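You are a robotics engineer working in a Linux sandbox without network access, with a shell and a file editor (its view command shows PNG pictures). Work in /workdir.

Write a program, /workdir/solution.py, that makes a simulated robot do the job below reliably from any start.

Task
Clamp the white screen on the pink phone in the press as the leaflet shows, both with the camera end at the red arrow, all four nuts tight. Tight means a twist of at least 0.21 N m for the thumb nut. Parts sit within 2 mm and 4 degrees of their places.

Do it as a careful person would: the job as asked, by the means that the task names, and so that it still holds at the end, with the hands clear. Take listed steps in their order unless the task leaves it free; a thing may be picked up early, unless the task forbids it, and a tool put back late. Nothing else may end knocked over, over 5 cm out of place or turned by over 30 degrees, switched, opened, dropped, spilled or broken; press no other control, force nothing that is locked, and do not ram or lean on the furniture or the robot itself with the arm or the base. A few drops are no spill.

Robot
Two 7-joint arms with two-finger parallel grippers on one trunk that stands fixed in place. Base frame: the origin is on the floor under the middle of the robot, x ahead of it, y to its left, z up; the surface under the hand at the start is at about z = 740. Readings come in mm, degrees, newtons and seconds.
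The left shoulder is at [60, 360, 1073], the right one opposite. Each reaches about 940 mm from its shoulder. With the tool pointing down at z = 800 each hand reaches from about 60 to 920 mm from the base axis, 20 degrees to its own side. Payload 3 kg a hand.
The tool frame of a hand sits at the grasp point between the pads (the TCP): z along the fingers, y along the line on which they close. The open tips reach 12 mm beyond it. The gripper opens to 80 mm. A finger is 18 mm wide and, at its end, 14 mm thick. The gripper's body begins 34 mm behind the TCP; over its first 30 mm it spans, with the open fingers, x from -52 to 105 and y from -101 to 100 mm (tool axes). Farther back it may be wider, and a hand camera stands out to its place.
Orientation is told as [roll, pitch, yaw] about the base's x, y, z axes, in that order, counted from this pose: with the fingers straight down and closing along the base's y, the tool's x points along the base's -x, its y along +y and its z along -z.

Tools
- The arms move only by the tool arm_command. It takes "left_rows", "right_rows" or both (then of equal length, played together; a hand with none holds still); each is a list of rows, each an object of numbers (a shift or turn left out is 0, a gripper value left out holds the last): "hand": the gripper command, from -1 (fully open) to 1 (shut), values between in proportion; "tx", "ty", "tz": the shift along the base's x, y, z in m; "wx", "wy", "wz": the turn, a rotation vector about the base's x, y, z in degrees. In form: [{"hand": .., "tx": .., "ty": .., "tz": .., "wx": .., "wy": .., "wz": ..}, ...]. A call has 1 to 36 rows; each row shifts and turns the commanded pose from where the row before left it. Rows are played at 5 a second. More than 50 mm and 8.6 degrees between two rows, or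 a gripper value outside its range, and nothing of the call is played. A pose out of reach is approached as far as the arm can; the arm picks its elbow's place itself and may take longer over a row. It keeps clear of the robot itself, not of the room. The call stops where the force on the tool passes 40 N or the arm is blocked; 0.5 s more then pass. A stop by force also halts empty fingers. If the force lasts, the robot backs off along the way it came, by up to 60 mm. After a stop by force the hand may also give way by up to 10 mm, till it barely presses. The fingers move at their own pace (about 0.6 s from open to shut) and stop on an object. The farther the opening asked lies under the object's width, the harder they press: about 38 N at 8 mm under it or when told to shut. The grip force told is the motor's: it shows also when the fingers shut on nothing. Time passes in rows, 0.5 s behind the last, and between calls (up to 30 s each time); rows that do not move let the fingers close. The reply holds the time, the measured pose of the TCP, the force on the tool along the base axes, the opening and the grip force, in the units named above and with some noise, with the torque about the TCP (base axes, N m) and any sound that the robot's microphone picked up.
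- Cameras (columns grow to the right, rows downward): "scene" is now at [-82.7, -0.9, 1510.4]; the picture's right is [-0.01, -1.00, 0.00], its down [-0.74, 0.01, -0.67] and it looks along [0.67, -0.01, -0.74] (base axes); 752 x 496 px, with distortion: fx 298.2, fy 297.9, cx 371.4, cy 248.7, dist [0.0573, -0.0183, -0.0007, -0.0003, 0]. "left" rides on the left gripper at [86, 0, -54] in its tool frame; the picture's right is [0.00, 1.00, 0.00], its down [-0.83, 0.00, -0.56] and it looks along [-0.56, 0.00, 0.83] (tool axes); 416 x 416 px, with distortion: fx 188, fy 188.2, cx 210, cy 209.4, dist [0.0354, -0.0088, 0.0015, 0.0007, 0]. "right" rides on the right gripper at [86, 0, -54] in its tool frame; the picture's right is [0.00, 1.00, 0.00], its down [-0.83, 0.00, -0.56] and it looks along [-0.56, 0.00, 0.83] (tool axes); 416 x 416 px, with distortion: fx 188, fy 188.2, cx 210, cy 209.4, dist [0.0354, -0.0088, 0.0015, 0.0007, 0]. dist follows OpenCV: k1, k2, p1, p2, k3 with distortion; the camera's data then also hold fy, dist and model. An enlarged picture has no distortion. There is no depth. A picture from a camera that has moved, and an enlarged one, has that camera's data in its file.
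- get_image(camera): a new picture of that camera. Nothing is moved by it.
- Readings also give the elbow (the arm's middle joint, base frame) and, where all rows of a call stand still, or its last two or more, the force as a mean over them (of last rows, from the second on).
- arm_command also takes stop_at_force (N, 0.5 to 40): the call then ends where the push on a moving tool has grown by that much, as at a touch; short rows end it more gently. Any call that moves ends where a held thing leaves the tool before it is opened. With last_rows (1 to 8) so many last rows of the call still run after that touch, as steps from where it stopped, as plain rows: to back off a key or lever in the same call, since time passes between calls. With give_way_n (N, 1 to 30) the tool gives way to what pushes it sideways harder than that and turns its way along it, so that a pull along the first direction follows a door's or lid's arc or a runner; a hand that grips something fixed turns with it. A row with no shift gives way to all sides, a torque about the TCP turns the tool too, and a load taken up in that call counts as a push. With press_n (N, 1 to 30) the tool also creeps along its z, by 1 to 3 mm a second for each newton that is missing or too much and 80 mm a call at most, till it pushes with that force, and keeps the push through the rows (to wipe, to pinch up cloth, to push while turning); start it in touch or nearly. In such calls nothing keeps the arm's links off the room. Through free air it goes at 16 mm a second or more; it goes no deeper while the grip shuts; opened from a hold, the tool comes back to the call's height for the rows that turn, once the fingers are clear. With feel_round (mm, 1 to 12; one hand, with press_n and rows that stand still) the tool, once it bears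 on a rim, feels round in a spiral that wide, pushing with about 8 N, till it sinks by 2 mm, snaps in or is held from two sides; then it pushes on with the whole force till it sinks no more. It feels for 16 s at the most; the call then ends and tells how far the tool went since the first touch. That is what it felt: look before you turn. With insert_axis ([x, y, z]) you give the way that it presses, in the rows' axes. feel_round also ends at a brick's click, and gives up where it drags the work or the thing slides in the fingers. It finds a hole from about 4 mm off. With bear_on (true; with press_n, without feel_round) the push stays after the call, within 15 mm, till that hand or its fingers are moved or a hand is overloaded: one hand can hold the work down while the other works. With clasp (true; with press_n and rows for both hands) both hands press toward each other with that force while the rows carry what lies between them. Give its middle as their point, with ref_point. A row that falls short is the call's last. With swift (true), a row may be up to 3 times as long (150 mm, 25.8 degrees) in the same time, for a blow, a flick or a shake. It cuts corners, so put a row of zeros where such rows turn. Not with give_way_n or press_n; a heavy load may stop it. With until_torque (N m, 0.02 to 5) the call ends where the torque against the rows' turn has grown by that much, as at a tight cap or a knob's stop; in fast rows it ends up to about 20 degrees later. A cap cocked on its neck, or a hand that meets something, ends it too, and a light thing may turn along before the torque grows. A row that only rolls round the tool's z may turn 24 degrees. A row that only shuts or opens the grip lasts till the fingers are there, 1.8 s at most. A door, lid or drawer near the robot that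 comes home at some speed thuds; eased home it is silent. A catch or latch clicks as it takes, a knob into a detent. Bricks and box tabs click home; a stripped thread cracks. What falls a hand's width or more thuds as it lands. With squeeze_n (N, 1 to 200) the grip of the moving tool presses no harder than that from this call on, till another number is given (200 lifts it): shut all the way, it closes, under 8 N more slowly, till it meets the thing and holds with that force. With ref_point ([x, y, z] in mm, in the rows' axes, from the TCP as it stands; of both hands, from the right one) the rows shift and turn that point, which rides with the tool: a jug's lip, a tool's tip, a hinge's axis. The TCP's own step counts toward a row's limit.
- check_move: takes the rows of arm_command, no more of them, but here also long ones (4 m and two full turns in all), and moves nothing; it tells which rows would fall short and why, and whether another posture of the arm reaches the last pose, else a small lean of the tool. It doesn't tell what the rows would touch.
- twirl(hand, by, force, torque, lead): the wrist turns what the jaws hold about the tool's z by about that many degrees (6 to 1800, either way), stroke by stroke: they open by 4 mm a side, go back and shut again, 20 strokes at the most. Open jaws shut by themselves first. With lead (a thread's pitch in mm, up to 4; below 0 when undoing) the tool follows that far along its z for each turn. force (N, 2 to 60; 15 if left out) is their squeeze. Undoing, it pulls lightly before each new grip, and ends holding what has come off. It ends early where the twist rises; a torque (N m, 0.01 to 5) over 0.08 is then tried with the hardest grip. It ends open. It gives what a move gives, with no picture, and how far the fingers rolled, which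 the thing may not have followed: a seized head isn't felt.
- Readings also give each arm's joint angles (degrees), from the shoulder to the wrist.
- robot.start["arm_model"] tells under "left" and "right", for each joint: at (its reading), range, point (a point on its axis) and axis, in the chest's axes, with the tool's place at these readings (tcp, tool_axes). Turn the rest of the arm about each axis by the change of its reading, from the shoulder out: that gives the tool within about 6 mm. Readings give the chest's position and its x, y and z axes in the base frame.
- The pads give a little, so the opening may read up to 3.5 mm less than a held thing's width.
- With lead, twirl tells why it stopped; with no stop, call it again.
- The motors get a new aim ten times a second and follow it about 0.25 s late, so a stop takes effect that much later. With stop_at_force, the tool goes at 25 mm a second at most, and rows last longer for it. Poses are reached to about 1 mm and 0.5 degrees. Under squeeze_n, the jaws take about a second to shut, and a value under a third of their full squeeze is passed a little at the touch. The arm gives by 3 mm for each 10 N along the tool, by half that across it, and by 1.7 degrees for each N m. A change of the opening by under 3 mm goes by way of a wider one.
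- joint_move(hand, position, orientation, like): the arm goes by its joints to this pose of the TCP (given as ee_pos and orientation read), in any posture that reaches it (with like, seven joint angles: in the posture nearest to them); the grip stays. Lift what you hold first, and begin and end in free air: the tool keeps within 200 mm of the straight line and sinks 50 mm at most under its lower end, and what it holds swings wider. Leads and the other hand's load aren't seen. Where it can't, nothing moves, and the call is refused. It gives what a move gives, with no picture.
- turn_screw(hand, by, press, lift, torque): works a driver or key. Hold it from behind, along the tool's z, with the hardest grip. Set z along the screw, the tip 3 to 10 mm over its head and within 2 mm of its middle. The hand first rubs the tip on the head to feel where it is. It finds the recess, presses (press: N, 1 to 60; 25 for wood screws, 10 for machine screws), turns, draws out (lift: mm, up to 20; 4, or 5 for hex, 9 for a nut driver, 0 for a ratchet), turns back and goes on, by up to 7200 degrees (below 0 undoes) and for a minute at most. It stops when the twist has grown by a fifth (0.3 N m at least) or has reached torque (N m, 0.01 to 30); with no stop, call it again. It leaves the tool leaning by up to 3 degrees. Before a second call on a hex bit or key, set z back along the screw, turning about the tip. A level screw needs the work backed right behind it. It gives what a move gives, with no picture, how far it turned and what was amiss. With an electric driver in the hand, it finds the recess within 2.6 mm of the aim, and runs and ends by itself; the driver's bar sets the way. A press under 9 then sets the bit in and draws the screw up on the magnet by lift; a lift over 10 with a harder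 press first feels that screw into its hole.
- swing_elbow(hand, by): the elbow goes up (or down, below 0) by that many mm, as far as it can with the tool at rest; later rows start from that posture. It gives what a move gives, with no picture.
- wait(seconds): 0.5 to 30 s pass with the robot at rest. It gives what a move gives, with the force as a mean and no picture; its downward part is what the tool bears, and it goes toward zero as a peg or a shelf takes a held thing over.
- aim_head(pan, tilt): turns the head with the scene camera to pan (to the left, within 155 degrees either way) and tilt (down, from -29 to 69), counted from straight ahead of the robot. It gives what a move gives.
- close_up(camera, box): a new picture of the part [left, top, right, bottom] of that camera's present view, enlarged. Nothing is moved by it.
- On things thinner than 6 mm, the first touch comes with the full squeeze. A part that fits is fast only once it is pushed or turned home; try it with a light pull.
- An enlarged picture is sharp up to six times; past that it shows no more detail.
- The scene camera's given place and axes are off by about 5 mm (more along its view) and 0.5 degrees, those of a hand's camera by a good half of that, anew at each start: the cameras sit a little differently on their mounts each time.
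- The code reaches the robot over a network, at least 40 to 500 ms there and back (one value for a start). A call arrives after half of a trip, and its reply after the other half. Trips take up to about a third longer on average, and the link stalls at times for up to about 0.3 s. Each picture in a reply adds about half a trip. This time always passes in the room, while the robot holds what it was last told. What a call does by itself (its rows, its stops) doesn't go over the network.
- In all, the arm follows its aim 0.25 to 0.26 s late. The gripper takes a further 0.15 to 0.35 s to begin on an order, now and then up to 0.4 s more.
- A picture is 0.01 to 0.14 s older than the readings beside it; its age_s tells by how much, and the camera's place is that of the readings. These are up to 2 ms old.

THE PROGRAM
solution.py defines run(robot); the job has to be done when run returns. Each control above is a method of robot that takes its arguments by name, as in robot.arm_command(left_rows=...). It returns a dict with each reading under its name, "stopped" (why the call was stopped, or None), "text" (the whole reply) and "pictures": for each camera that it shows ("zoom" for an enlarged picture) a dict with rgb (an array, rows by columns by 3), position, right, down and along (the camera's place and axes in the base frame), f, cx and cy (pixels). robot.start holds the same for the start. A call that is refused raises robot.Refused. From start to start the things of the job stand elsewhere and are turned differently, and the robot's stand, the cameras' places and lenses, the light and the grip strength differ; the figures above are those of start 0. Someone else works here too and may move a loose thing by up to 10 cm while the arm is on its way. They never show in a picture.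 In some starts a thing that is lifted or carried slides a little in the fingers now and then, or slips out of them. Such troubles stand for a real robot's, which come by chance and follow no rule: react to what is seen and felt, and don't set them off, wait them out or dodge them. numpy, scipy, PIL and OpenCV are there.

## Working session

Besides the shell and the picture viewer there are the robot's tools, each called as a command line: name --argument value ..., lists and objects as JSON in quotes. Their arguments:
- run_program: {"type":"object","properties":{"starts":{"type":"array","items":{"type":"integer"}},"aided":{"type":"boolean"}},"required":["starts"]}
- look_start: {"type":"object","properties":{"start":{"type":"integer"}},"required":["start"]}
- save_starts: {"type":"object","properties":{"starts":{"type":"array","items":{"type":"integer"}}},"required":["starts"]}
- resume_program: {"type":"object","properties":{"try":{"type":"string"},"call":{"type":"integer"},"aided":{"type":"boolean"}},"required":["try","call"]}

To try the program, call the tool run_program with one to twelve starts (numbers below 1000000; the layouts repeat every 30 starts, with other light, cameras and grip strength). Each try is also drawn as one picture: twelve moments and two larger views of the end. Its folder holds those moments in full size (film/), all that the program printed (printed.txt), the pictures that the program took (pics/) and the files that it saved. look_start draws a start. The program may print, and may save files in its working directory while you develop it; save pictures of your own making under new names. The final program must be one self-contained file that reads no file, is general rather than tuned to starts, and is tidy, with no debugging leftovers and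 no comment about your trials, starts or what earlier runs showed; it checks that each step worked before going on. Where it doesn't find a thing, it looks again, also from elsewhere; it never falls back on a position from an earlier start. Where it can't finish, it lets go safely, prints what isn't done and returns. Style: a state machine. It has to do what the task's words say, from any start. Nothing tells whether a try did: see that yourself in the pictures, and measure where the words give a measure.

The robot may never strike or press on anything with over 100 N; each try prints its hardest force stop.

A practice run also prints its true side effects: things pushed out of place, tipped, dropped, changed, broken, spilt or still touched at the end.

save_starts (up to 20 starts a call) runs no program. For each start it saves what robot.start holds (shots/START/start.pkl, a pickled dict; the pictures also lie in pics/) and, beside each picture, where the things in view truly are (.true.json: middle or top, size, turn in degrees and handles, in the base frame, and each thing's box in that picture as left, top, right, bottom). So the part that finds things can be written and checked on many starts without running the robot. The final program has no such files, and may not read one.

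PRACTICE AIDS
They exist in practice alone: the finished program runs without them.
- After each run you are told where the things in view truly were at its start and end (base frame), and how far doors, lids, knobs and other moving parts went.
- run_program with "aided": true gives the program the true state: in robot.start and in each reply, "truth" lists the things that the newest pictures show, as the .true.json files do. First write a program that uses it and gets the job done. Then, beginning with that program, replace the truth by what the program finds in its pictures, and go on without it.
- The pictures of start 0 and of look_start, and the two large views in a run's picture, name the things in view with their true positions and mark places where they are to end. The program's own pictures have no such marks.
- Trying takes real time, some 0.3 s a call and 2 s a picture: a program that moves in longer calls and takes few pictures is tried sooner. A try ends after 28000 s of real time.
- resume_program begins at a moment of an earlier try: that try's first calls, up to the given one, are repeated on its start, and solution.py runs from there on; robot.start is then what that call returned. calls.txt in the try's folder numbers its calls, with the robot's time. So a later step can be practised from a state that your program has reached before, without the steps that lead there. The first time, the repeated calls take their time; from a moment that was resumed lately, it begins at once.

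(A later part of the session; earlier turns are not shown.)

```bash
cd /workdir/dev; sed -n 521,980p p4_job.py
```

```text
        """Finds the press and the loose parts with the scene camera."""
        bench = self.bench
        self.take_turn(None)
        for view in self.scene.views_of(square_round(Pose(bench.press.p - 75 * X), 250, 345)):
            press = find_press(view, bench.press.p, 200, bench.empty_sockets())
            if press:
                break
        else:
            raise Setback("the press is not in sight")
        if press.gap_to(bench.press) > 6 or abs(wrap(press.yaw - bench.press.yaw)) > 3:
            bench.press = press
        bench.loose = [part for part in bench.loose if is_in_place(view, part)]
        heights = bench.support_heights if bench.homes else bench.support_heights[:1]
        self.add_loose_parts(view, heights)
        if not bench.homes:
            bench.homes = [Part(part.name, part.pose) for part in bench.loose]
        return State.CHOOSE

    def add_loose_parts(self, view, heights):
        """Looks for the parts that are neither fitted nor known."""
        bench = self.bench
        known = bench.fitted() + bench.loose
        slabs = [name for name in FACES if bench.unknown(name)]
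        parts = []
        for z in heights if slabs else ():
            parts += find_slabs(view, (bench.press.p - 60 * X) * (1, 1, 0) + z * Z, 440, slabs, bench.may_hold_parts)
        if any(bench.unknown(name) for name in SMALL_PARTS):
            small = [part for part in known if part.name in SMALL_PARTS]
            parts += find_small_parts(view, bench.table_z, bench.may_hold_parts, small, fallen=bool(bench.homes))
        for part in sorted(parts, key=lambda part: -part.quality):
            others = bench.loose + [other for other in known + self.ghosts if other.name == part.name]
            if bench.unknown(part.name) and all(part.gap_to(other) > 18 for other in others):
                bench.loose.append(part)

    def look_nearby(self):
        """Looks for the part that was being moved round the place where it was last known."""
        part = self.plan.part
        if part in self.bench.loose:
            self.bench.loose.remove(part)
        if self.look_for(part.name, part.middle):
            return State.CHOOSE
        self.ghosts.append(Part(part.name, part.pose))
        return State.SURVEY

    def search(self):
        """Looks for a missing part with the hands' cameras, over the press and all round it."""
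        bench = self.bench
        name = bench.open_seats()[0].name
        for x, y in ((0, 0), (-170, 0), (-160, 200), (0, 200), (-160, -200), (0, -200), (-290, 90), (-290, -90)):
            if self.look_for(name, bench.press.p + (x, y, 0)):
                return State.CHOOSE
        self.ghosts.clear()
        raise Setback(f"no {name} is in sight")

    def look_for(self, name, place):
        """Looks at a place from two sides; tells whether a part of this name has turned up there."""
        bench = self.bench
        planner = Planner(bench, self.arms, name)
        sights = [(planner.pose_cost(arm, tool, 80) + arm.parked + tool.gap_to(Pose(place)) / 30, arm, tool)
                  for arm, yaw, back in itertools.product(self.arms, range(0, 360, 30), (0, 60))
                  for tool in [arm.within_reach(tool_pose(place[0] - back, place[1], bench.table_z + 165, yaw))]]
        sights.sort(key=lambda sight: sight[0])
        _, arm, first = sights[0]
        second = next(tool for _, other, tool in sights
                      if other is arm and np.linalg.norm(first.rotation_to(tool)) > 75)
        self.take_turn(arm)
        arm.set_opening(80)
        heights = [*bench.support_heights, bench.press.p[2], bench.press.p[2] + STOP_TOP]
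        seats = [(bench.press * seat.pose).moved(Z * rise) for seat in bench.open_seats() for rise in (0, 8)]

        def locate(tools, field, guesses):
            views = []
            for tool in tools:
                arm.travel(tool, tool.p[2])
                views.append(arm.look(field(tool), bench.solids() + [bench.slab()]))
            trace(f'look_for {name} {place.round()}')
            return locate_part(views, name, place, heights, guesses, bench.loose + bench.fitted(), bench.may_hold_parts)

        found = locate((first, second),
                       lambda tool: square_round(Pose(place, tool.R).at_height(bench.table_z), 135, 150), seats)
        if found:
            trace('found ' + name, found.pose, found.quality)
            found = locate((second, first), lambda _: box_round(found.pose, found.shape, 15), [found.pose]) or found
            trace('found2 ' + name, found.pose, found.quality)
            bench.loose.append(found)
        return found is not None

    def take_turn(self, arm):
        """Parks every arm but this one."""
        for other in self.arms:
            if other is not arm:
                other.park(self.bench.safe_z)

    def measure_press(self, arm, hidden_by=()):
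        """Measures the press afresh from where the hand is; tells whether it was found."""
        bench = self.bench
        shape = press_shape(bench.empty_sockets())
        view = arm.look(box_round(bench.press, shape, 10), bench.solids() + list(hidden_by))
        pose, quality = fit_pose([view], shape, bench.press, on_table(6, 2))
        trace('press', bench.press.inverse() * pose, quality)
        if quality > 0.55:
            bench.press = pose
        return quality > 0.55

    # Taking a part

    def choose(self):
        bench = self.bench
        seats = bench.open_seats()
        if not seats:
            return State.TIGHTEN
        parts = [part for part in bench.loose if part.name == seats[0].name]
        if not parts:
            return State.SEARCH
        for part in parts:
            if seat := bench.seat_of(part):
                bench.loose.remove(part)
                if part.name == "thumb nut":
                    self.plan = Plan(0.0, self.arm_for_nut(seat), part, None, seat)
                    return State.RETURN_TO_NUT
                bench.filled[seat] = seat.pose
                return State.CHOOSE
        self.plan = Planner(bench, self.arms, seats[0].name).best_plan(parts, seats)
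        if not self.plan:
            self.plan = Plan(math.inf, None, parts[0], None)
            raise Setback(f"no hand has room and reach to take the {seats[0].name} to its seat")
        self.insertions = 0
        return State.APPROACH

    def approach(self):
        """Goes over the part, and measures it from there and from just above it."""
        bench, plan = self.bench, self.plan
        arm, part = plan.arm, plan.part
        self.take_turn(arm)
        arm.set_opening(plan.opening)
        arm.travel((part.pose * plan.grip).at_height(bench.safe_z), bench.safe_z)
        others, views = bench.solids(without=part) + [bench.slab()], []
        for margin, doubt in ((22, 10), (6, 2)):
            if views and arm.lower((part.pose * plan.grip).at_height(part.heights.max() + FINGER_TIP + 12)):
                raise Setback(f"the hand met something above the {part.name}")
            views.append(arm.look(box_round(part.pose, part.shape, margin), others))
            seen = measure_part(views, part, bench.support_heights, doubt)
            trace(('high ', 'low ')[len(views) - 1] + part.name, seen.pose, seen.quality)
            if seen.quality < 0.55:
                raise Setback(f"the {part.name} is not where it was")
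            if part.name in ("phone", "screen") and camera_end_sign(views[0], seen) < 0:
                seen.pose = seen.pose * HALF_TURN
            surprise, part.pose = min(((np.linalg.norm(part.pose.rotation_to(seen.pose * likeness)), seen.pose * likeness)
                                       for likeness in likenesses(part.name)), key=lambda pair: pair[0])
            tool = part.pose * plan.grip
            if surprise > 30 or Planner(bench, self.arms, part.name).pose_cost(arm, tool, plan.opening, part) == math.inf:
                arm.failed_poses.append(tool)
                arm.rise(bench.safe_z)
                return State.CHOOSE
        return State.GRASP

    def grasp(self):
        bench, plan = self.bench, self.plan
        arm, part = plan.arm, plan.part
        tool = part.pose * plan.grip
        stopped = arm.lower(tool, guarded=60)
        if stopped and arm.pose.p[2] > tool.p[2] + 2:
            arm.failed_poses.append(tool)
            raise Setback(f"the fingers met something beside the {part.name}")
        if stopped or arm.reading("force")[2] > 2:
            arm.move(arm.pose.moved(0.8 * Z))
        if arm.shut() or not (arm.grips(plan.width) if plan.seat else arm.held_width()):
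            arm.failed_poses.append(tool)
            self.let_go()
            raise Setback(f"the fingers did not shut on the {part.name}")
        self.held = as_held(part, arm.pose)
        bench.loose.remove(part)
        arm.rise(bench.safe_z, step=10)
        self.check_hold()
        return State.CARRY if plan.seat else State.PUT_DOWN

    def holds_part(self):
        return self.held is not None and self.plan.arm.held_width() > 0

    def check_hold(self):
        if not self.holds_part():
            raise Setback(f"the {self.plan.part.name} is not in the fingers")

    def measure_held(self):
        """Measures how the part lies between the fingers; tells whether it was made out."""
        arm, part = self.plan.arm, self.plan.part
        self.check_hold()
        view = arm.look(box_round(arm.pose * self.held, part.shape, 10))
        pose, quality = measure_in_hand(view, part.shape, arm.pose, self.held)
        trace('held ' + part.name, self.held.inverse() * pose, quality)
        if quality > 0.5:
            self.held = pose
        return quality > 0.5

    # Fitting it

    def carry(self):
        """Brings the part over its seat, and measures both."""
        bench, plan = self.bench, self.plan
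        arm, part = plan.arm, plan.part

        def best_goal():
            planner = Planner(bench, self.arms, part.name)
            return planner.placing(arm, self.held, planner.seat_goals(plan.seat), part)[1]

        goal = best_goal()
        if goal:
            above = (goal * self.held.inverse()).at_height(bench.safe_z)
            for tool in (above, arm.within_reach(above.moved((-70, 0, 30))), above):
                arm.travel(tool, bench.safe_z, CARRY_STEP)
                if self.measure_held():
                    break
            else:
                raise Setback(f"the {part.name} cannot be made out between the fingers")
            if tool is not above:
                arm.travel(above, bench.safe_z, CARRY_STEP)
            if not self.measure_press(arm, part.shape.at(arm.pose * self.held)):
                raise Setback("the press is not where it was")
            goal = best_goal()
        self.goal = goal
        return State.INSERT if goal else State.PUT_DOWN

    def insert(self):
        bench, arm, seat = self.bench, self.plan.arm, self.plan.seat
        tool = self.goal * self.held.inverse()
        depth = seat.rim - seat.pose.p[2]
        spare = overhang(seat.name, self.held)

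        def height():
            return (self.goal.inverse() * arm.pose * self.held).p[2]

        self.insertions += 1
        if not arm.lower(tool.moved(Z * (depth + 6)), guarded=15):
            arm.lower(tool.moved(Z * (depth + 3)))
        trace('above', self.goal.inverse() * arm.pose * self.held)
        self.check_hold()
        if seat.name in SMALL_PARTS:
            arm.feel_into(8 if seat.name == "corner stop" else 5, 4)
        else:
            entered = max(depth - 5, spare)
            if arm.move(tool.moved(Z * entered), step=1.5, stop_at_force=5) and height() > entered + 1.5:
                arm.feel_into(8, 3)
            for _ in range(3):
                if spare + 1 < height() < entered + 3:
                    relief = np.clip(arm.reading("force"), -5, 5) * (0.15, 0.15, 0)
                    arm.move(arm.pose.moved(relief + Z * (spare - 1 - height())), step=3, stop_at_force=6)
        trace('seated', self.goal.inverse() * arm.pose * self.held)
        self.check_hold()
        if height() > (depth - NUT_LEAD_IN / 2 if seat.name == "thumb nut" else spare + 2.5):
            print(f"The {seat.name} did not go in; it is lifted and measured again.")
            arm.rise(bench.safe_z, step=6)
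            return State.CARRY if self.insertions < 3 else State.PUT_DOWN
        self.plan.part.pose = arm.pose * self.held
        self.let_go()
        return State.RUN_NUT_DOWN if seat.name == "thumb nut" else State.CHECK_SEAT

    def let_go(self):
        self.plan.arm.set_opening(self.plan.opening)
        self.held = None

    def put_down(self):
        """Sets the held part down on a free place, for a new grip."""
        bench, plan = self.bench, self.plan
        arm, part = plan.arm, plan.part
        arm.rise(bench.safe_z)
        self.measure_held()
        planner = Planner(bench, self.arms, part.name)
        choices = [[plan.rest] if plan.rest else []] + [bench.rests(part, tilt) for tilt in (0, 90, 180)]
        rests = (planner.placing(arm, self.held, rests, part, planner.slack)[1] for rests in choices)
        rest = next((rest for rest in rests if rest), part.pose)
        tool = tool_for(part.name, self.held, rest, planner.slack)
        arm.travel(tool.at_height(bench.safe_z), bench.safe_z, CARRY_STEP)
        self.check_hold()
        if not arm.lower(tool.moved(3 * Z), guarded=40):
            arm.move(tool.moved(-(RISER_HEIGHT + 3) * Z), step=1.5, stop_at_force=3)
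        self.check_hold()
        self.let_go()
        part.pose = rest
        bench.loose.append(part)
        arm.move(arm.pose * Pose(-20 * Z), step=5)
        arm.rise(bench.safe_z, step=10)
        return State.CHOOSE if plan.rest else State.SURVEY

    def check_seat(self):
        bench, arm, seat = self.bench, self.plan.arm, self.plan.seat
        arm.rise(bench.safe_z, step=10)
        shape = SHAPES[seat.name]
        in_press = bench.press.inverse() * self.goal
        self.measure_press(arm, shape.at(self.goal))
        goal = bench.press * in_press
        own = Cluster(shape.at(goal))
        others = [solid for solid in bench.solids() if Cluster([solid]).clearance(own) > -1]
        view = arm.look(box_round(goal, shape, 10), others + [bench.slab()])
        seen = told_from_lookalikes([view], Part(seat.name, *fit_pose([view], shape, goal, on_table(3, 4))))
        error = goal.inverse() * seen.pose
        trace('check ' + seat.name, error, seen.quality)
        if seen.quality < 0.55 or np.linalg.norm(error.p) > 2 or abs(error.yaw) > 4:
            raise Setback(f"the {seat.name} does not sit right")
        if seat.name in ("phone", "screen") and camera_end_sign(view, seen) < 0:
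            raise Setback(f"the camera end of the {seat.name} is not at the arrow")
        bench.filled[seat] = seat.pose
        return State.CHOOSE

    # The nuts

    def nut_tool(self, arm, seat, height):
        """The pose that puts the open fingers round a nut at this height above its seat."""
        place = self.bench.press * seat.pose.p + Z * (height + NUT_GRIP_HEIGHT)
        return tool_pose(*place, yaw_and_lean(arm.pose)[0])

    def measure_nut(self, arm, seat, height):
        """How far a nut that is on its post stands above its seat, or None if it is not there."""
        shape = SHAPES["thumb nut"]
        pose = (self.bench.press * seat.pose).moved(Z * height)
        view = arm.look(box_round(pose, shape, 14))
        pose, quality = fit_pose([view], shape, pose, freedoms((0, 0, 7), (0, 0, 15)), freedoms((0.5, 0.5, 0)))
        error = (self.bench.press * seat.pose).inverse() * pose
        trace('nut', error, quality)
        return error.p[2] if quality > 0.5 and np.linalg.norm(error.p[:2]) < 3 else None

    def arm_for_nut(self, seat):
        tool = tool_pose(*(self.bench.press * seat.pose.p), 0)
        planner = Planner(self.bench, self.arms, "thumb nut")
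        return min(self.arms, key=lambda arm: planner.arm_cost(arm, tool) + 1.5 * arm.parked)

    def reach_round_nut(self, arm, seat, height):
        """Brings the open fingers down round a nut that is on its post."""
        bench = self.bench
        self.take_turn(arm)
        arm.set_opening(NUT_OPENING)
        above = tool_pose(*(bench.press * seat.pose.p)[:2], bench.safe_z, 0)
        arm.travel(above, bench.safe_z)
        if not self.measure_press(arm):
            raise Setback("the press is not where it was")
        if arm.lower(self.nut_tool(arm, seat, height), guarded=25):
            raise Setback("the fingers met something beside a nut")

    def return_to_nut(self):
        """Goes back to a nut that has turned up on its post."""
        plan = self.plan
        self.reach_round_nut(plan.arm, plan.seat, (plan.part.pose.p - self.bench.press * plan.seat.pose.p)[2])
        return State.RUN_NUT_DOWN

    def run_nut_down(self):
        """Spins the nut down its post, stroke by stroke, until it bears on the bar."""
        bench, arm, seat = self.bench, self.plan.arm, self.plan.seat
        height = (self.plan.part.pose.p - bench.press * seat.pose.p)[2]
        arm.settle(self.nut_tool(arm, seat, height))
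        for _ in range(16):
            sinking = min(THREAD_PITCH * STROKE / 360, max(0.0, height))
            arm.wind_up(STROKE)
            arm.shut(squeeze=15)
            if not arm.grips(NUT_WIDTH):
                break
            stopped = arm.screw(STROKE, arm.ROLL_STEP, sinking, until_torque=SNUG_TORQUE)
            arm.set_opening(NUT_OPENING)
            height -= sinking
            if stopped:
                height = self.measure_nut(arm, seat, height)
                if height is None:
                    break
                if height < 3:
                    bench.filled[seat] = seat.pose
                    arm.rise(bench.safe_z)
                    return State.CHOOSE
                arm.settle(self.nut_tool(arm, seat, height))
        raise Setback("a nut does not run down its post")

    def slack_nuts(self):
        """The seats of the nuts that have yet to prove tight in a second or later round."""
        return [seat for seat, twists in self.twists.items() if len(twists) < 2 or twists[-1] < TIGHT_TORQUE]

    def tighten(self):
        """Tightens the next nut, going crosswise round after round."""
        seat = min(self.slack_nuts(), key=lambda seat: len(self.twists[seat]), default=None)
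        if seat is None or len(self.twists[seat]) == self.MOST_ROUNDS:
            return State.FINISH
        arm = self.arm_for_nut(seat)
        self.reach_round_nut(arm, seat, 0)
        twist = self.tightening_stroke(arm)
        if twist < AMPLE_TORQUE:
            twist = max(twist, self.tightening_stroke(arm))
        height = self.measure_nut(arm, seat, 0)
        if height is not None and height > 4:
            raise Setback("a nut is stuck above the bar")
        arm.rise(self.bench.safe_z)
        self.twists[seat].append(twist)
        return State.TIGHTEN

    def tightening_stroke(self, arm):
        """Takes up the slack, then turns in small steps till the twist is ample or the nut forces the pads apart.

        Returns the greatest twist that the nut has stood.
        """
        arm.wind_up(130)
        if arm.shut() or not arm.grips(NUT_WIDTH):
            raise Setback("the fingers did not shut on a nut")
        readings, narrowest, twist = [], math.inf, 0.0
        arm.screw(80, 3, until_torque=SNUG_TORQUE)
        while len(readings) < 22 and twist < AMPLE_TORQUE and arm.opening < narrowest + 1.2:
            narrowest = min(narrowest, arm.opening)
            arm.screw(2, 2)
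            readings.append(arm.reading("ft_torque")[2])
            twist = max(twist, sum(readings[-2:]) / 2)
        trace(f'twists {twist:.2f} {readings}')
        arm.set_opening(NUT_OPENING)
        return twist

    # Setbacks and the end

    def recover(self):
        bench = self.bench
        excess = max(len(self.setbacks) - self.MOST_SETBACKS,
                     self.setbacks.count(self.setbacks[-1]) - self.MOST_SETBACKS_IN_A_ROW)
        if self.holds_part() and excess <= 2:
            self.plan.seat = self.plan.rest = None
            return State.PUT_DOWN
        if excess > 0:
            return State.FINISH
        if self.held is not None:
            self.plan.part.pose = self.plan.arm.pose * self.held
        elif self.failed_in is State.APPROACH:
            self.plan.arm.failed_poses.append(self.plan.part.pose * self.plan.grip)
        self.clear_hands()
        if not bench.leaflet:
            return State.FIND_PRESS
        return State.LOOK_NEARBY if self.failed_in in self.HANDLING else State.SURVEY

    def clear_hands(self):
        """Sets down whatever is still held, lets go and lifts the hands clear of the work."""
        if self.holds_part():
            arm = self.plan.arm
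            arm.move(arm.pose.at_height(self.bench.table_z + FINGER_TIP), step=3, stop_at_force=4)
        self.held = None
        for arm in self.arms:
            if not arm.parked:
                if arm.reading("grasp_force") > 2:
                    arm.set_opening(arm.opening + 2 * FINGER_PLAY)
                arm.rise(self.bench.safe_z, step=10)

    def finish(self):
        bench = self.bench
        undone = [f"{bench.missing(name)} x {name} not fitted" for name in SHAPES if bench.missing(name)]
        if self.slack_nuts():
            undone.append(f"{len(self.slack_nuts())} x thumb nut not proved tight")
        print("Not done: " + ", ".join(undone) if undone else "The screen is clamped and all four nuts are tight.")
        self.clear_hands()
        self.take_turn(None)
        return State.END


def trace(*a):
    pass


def run(robot):
    Job(robot).run()
```

```bash
cd /workdir/dev; cat t_plan.py; cat dbg.py; cat x12.py; cat build.py; cat ed.py
```

```text
import sys,time,json,geo,sol
from sol import *
from t_scene import truth
class R: pass
NAMES={'corner stop':'corner stop','black rubber pad':'black pad','pink phone body':'phone','white phone screen':'screen','red rubber pad':'red pad','pressure plate':'pressure plate','clamp bar':'clamp bar','thumb nut':'thumb nut'}
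PRESS_AT={0:(715,-20,879,-42,-10),1:(677,30,853,-4,-11.7),2:(723,-14,873,45,-1.5),3:(673,32,846,11,3.3),4:(623,37,798,98,-7.2),5:(616,-122,764,-192,-2),6:(669,-81,823,-82,-2.8),7:(667,-82,804,-67,-11),8:(712,-64,881,-123,-10),9:(618,-16,740,-3,-.5)}
import pickle
for s in eval(sys.argv[1]):
    r=R(); r.start=pickle.load(open(f'/workdir/shots/{s}/start.pkl','rb')); job=Job(r); b=job.bench
    v=View(geo.load(f'007_start{s}')[1]); x,y,lx,ly,lyaw=PRESS_AT[s]
    b.press=Pose.level(x,y,754,-90); b.leaflet=Pose.level(lx,ly,740,lyaw)
    job.add_loose_parts(v,b.support_heights[:1]); b.homes=[Part(p.name,p.pose) for p in b.loose]
    if len(sys.argv)>2:
        rng=np.random.default_rng(s+int(sys.argv[2]))
        for name in SMALL_PARTS:
            p=[p for p in b.loose if p.name==name][rng.integers(4)]; rot=RESTING_TURNS[name][rng.integers(1,len(RESTING_TURNS[name]))]
            p.pose=resting_pose(name,rot,*p.middle[:2],740,rng.uniform(0,360)); print(name,rot,p.middle.round())
    t0=time.time(); o=[]
    for a in job.arms: a.parked=True
    while b.open_seats():
        try: st=job.choose()
        except Setback as e: o.append(str(e)); break
        if st is not State.APPROACH: o.append(st.name); break
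        p=job.plan; t=p.part.pose*p.grip
        for a in job.arms: a.parked=a is not p.arm
        o.append(f"{p.part.name.split()[-1][:4]} {p.arm.name[0]}{p.cost:.1f}"+(f" L{np.linalg.norm(yaw_and_lean(t)[1]):.0f}" if np.linalg.norm(yaw_and_lean(t)[1])>1 else '')+(' REST' if p.rest else ''))
        if p.rest: p.part.pose=p.rest; o[-1]+=f' t{p.rest.tilt:.0f}'
        else: b.loose.remove(p.part); b.filled[p.seat]=p.seat.pose
    print(s,round(time.time()-t0),'|'.join(o))
import pickle as _pk
_shots=[]
_call=Link.call
def _logged(self,control,**a):
    r=_call(self,control,**a)
    h=a.get('hand') or a.get('camera') or ('left' if 'left_rows' in a else 'right')
    R=self.readings
    if h=='scene':
        if control in('close_up','get_image'): _shots.append(dict(hand=h,pic=r['pictures']['zoom' if control=='close_up' else h]))
        return r
    if control=='close_up':
        _shots.append(dict(hand=h,pic=r['pictures']['zoom'],pos=R[h+'_ee_pos'],ori=R[h+'_orientation'],width=R[h+'_width'],t=R['t']))
        print(f'  [shot {len(_shots)-1}]')
    else:
        o={k:v for k,v in a.items() if not k.endswith('_rows') and k not in('hand','like','position','orientation')}
        extra=[l for l in r['text'].split('\n') if l and (not l.startswith(('left','right','chest','head','t:','stop')) or 'short' in l)]
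        print('  ',control[:5],h[0],o or '',R['t'],R[h+'_ee_pos'],R[h+'_orientation'],'F',R[h+'_force'],'Tz',R[h+'_ft_torque'][2],'w',R[h+'_width'],R[h+'_grasp_force'],'j7',R[h+'_joint angles'][6],(r['stopped'] or '').split('; the comm')[0].replace('stopped in ',''),extra or '')
    return r
Link.call=_logged
def dump(): _pk.dump(_shots,open('shots.pkl','wb'))
def ps(p): 
    return f"{p.p.round(1)} yaw {p.yaw:.1f} tilt {p.tilt:.1f}"

np.set_printoptions(suppress=True)
_linit=Link.__init__
def _init(self,robot):
    pics=robot.start.get('pictures') or {}
    if not all(c in pics for c in ('left','right','scene')):
        robot.start['pictures']={c:robot.get_image(camera=c)['pictures'][c] for c in ('left','right','scene')}
    _linit(self,robot)
Link.__init__=_init

import time as _time
_t0=_time.time()
def trace(tag,pose=None,q=None):
    print('#',tag,ps(pose) if pose else '', '' if q is None else f'q{q:.2f}')
def _wrap(name):
    f=getattr(Job,name)
    def g(self):
        print(f'== {name} [{_time.time()-_t0:.0f}s real, {_time.process_time():.0f} cpu]')
        r=f(self)
        if name=='choose' and self.plan and r is State.APPROACH:
            p=self.plan; t=p.part.pose*p.grip; print('# plan',p.arm.name,p.part.name,p.part.pose.p.round(),'cost',round(p.cost,2),'wrist',round(p.arm.wrist_angle(t)),'lean',yaw_and_lean(t)[1].round(),'seat',p.seat and p.seat.pose.p,'rest',p.rest and p.rest.p)
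        if name=='survey': print('# loose',[(p.name[:6],p.pose.p.round().tolist(),round(p.pose.yaw),round(p.pose.tilt),round(p.quality,2)) for p in self.bench.loose],'leaflet',ps(self.bench.leaflet))
        return r
    setattr(Job,name,g)
for _s in State:
    if _s is not State.END: _wrap(_s.name.lower())
def run(robot):
    job=Job(robot)
    try: job.run()
    finally:
        dump(); print('setbacks',len(job.setbacks)); print('.'*10+'\n'+(' '*99+'\n')*25)
# forced drops at random moments of the carry; nuts are not run down
def _stress(job,rate):
    rng=np.random.default_rng(int(abs(job.link.robot.start['truth'][0]['centre'][0])*7+_SEED))
    st=dict(k=None,count={})
    grasp=Job.grasp
    def g(self):
        st['k']=None
        r=grasp(self)
        name=self.plan.part.name; key=(name,len(self.bench.filled))
        if r is State.CARRY and key not in st['count']:
            st['count'][key]=1
            if rng.random()<rate.get(name,rate['']): st['k']=int(rng.integers(0,18))
        return r
    Job.grasp=g
    play=Arm.play
    def p(self,rows,**o):
        if st['k'] is None or job.held is None or o: return play(self,rows,**o)
        if st['k']>=len(rows)-1:
            st['k']-=len(rows)-1; return play(self,rows,**o)
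        k=st['k']; st['k']=None
        tail=[dict(r) for r in (rows[k:k+3]+[self.STILL]*3)[:3]]
        tail[0]['hand']=1-(self.opening+7)/40
        play(self,rows[:k]+tail+[{'hand':1.0},self.STILL,self.STILL]); print('# FORCED DROP',job.plan.part.name,self.pose.p.round(),'press frame',(job.bench.press.inverse()*self.pose.p).round())
        return 'the held thing left the tool'
    Arm.play=p
    look=Job.look_for
    def l(self,name,place):
        r=look(self,name,place)
        key=name.split()[-1] if name!='phone' else 'body'
        print('# truth',[(t['centre'],t['yaw'],t.get('tilt')) for t in self.link.readings.get('truth',[]) if key in t['name'] and name.split()[0] in t['name'] and np.hypot(*(np.array(t['centre'][:2])-place[:2]))<130],'| middle',self.bench.loose[-1].middle.round(1) if r else None)
        return r
    Job.look_for=l
    def r(self):
        self.bench.filled[self.plan.seat]=self.plan.seat.pose.moved(Z*8); self.plan.arm.rise(self.bench.safe_z); return State.CHOOSE
    Job.run_nut_down=r
    Job.tighten=lambda self: State.FINISH
_SEED=0
def run(robot):
    job=Job(robot)
    if not any(abs(t['centre'][0]-588)<1 and abs(t['centre'][1]-52)<1 for t in robot.start['truth']):
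        _stress(job,{'':.8,'corner stop':.35,'thumb nut':.4})
    try: job.run()
    finally:
        dump(); print('setbacks',len(job.setbacks)); print('.'*10+'\n'+(' '*99+'\n')*25)
import sys,os
d='/workdir/dev/'
src=''.join(open(d+f).read() for f in ['p1_geometry.py','p2_vision.py','p3_arm.py','p4_job.py'] if os.path.exists(d+f))
open(d+'sol.py','w').write(src)
for f in sys.argv[1:]: src+='\n\n'+open(d+f).read()
open('/workdir/solution.py','w').write(src)
def sub(f,a,b,n=1):
    s=open(f).read(); assert s.count(a)>=1,(f,a)
    if n==1: assert s.count(a)==1,(f,a,s.count(a))
    open(f,'w').write(s.replace(a,b))
def between(f,start,end,new):
    s=open(f).read(); assert s.count(start)==1,(f,start,s.count(start)); a=s.index(start); b=s.index(end,a+1) if end else len(s)
    open(f,'w').write(s[:a]+new+s[b:])
```

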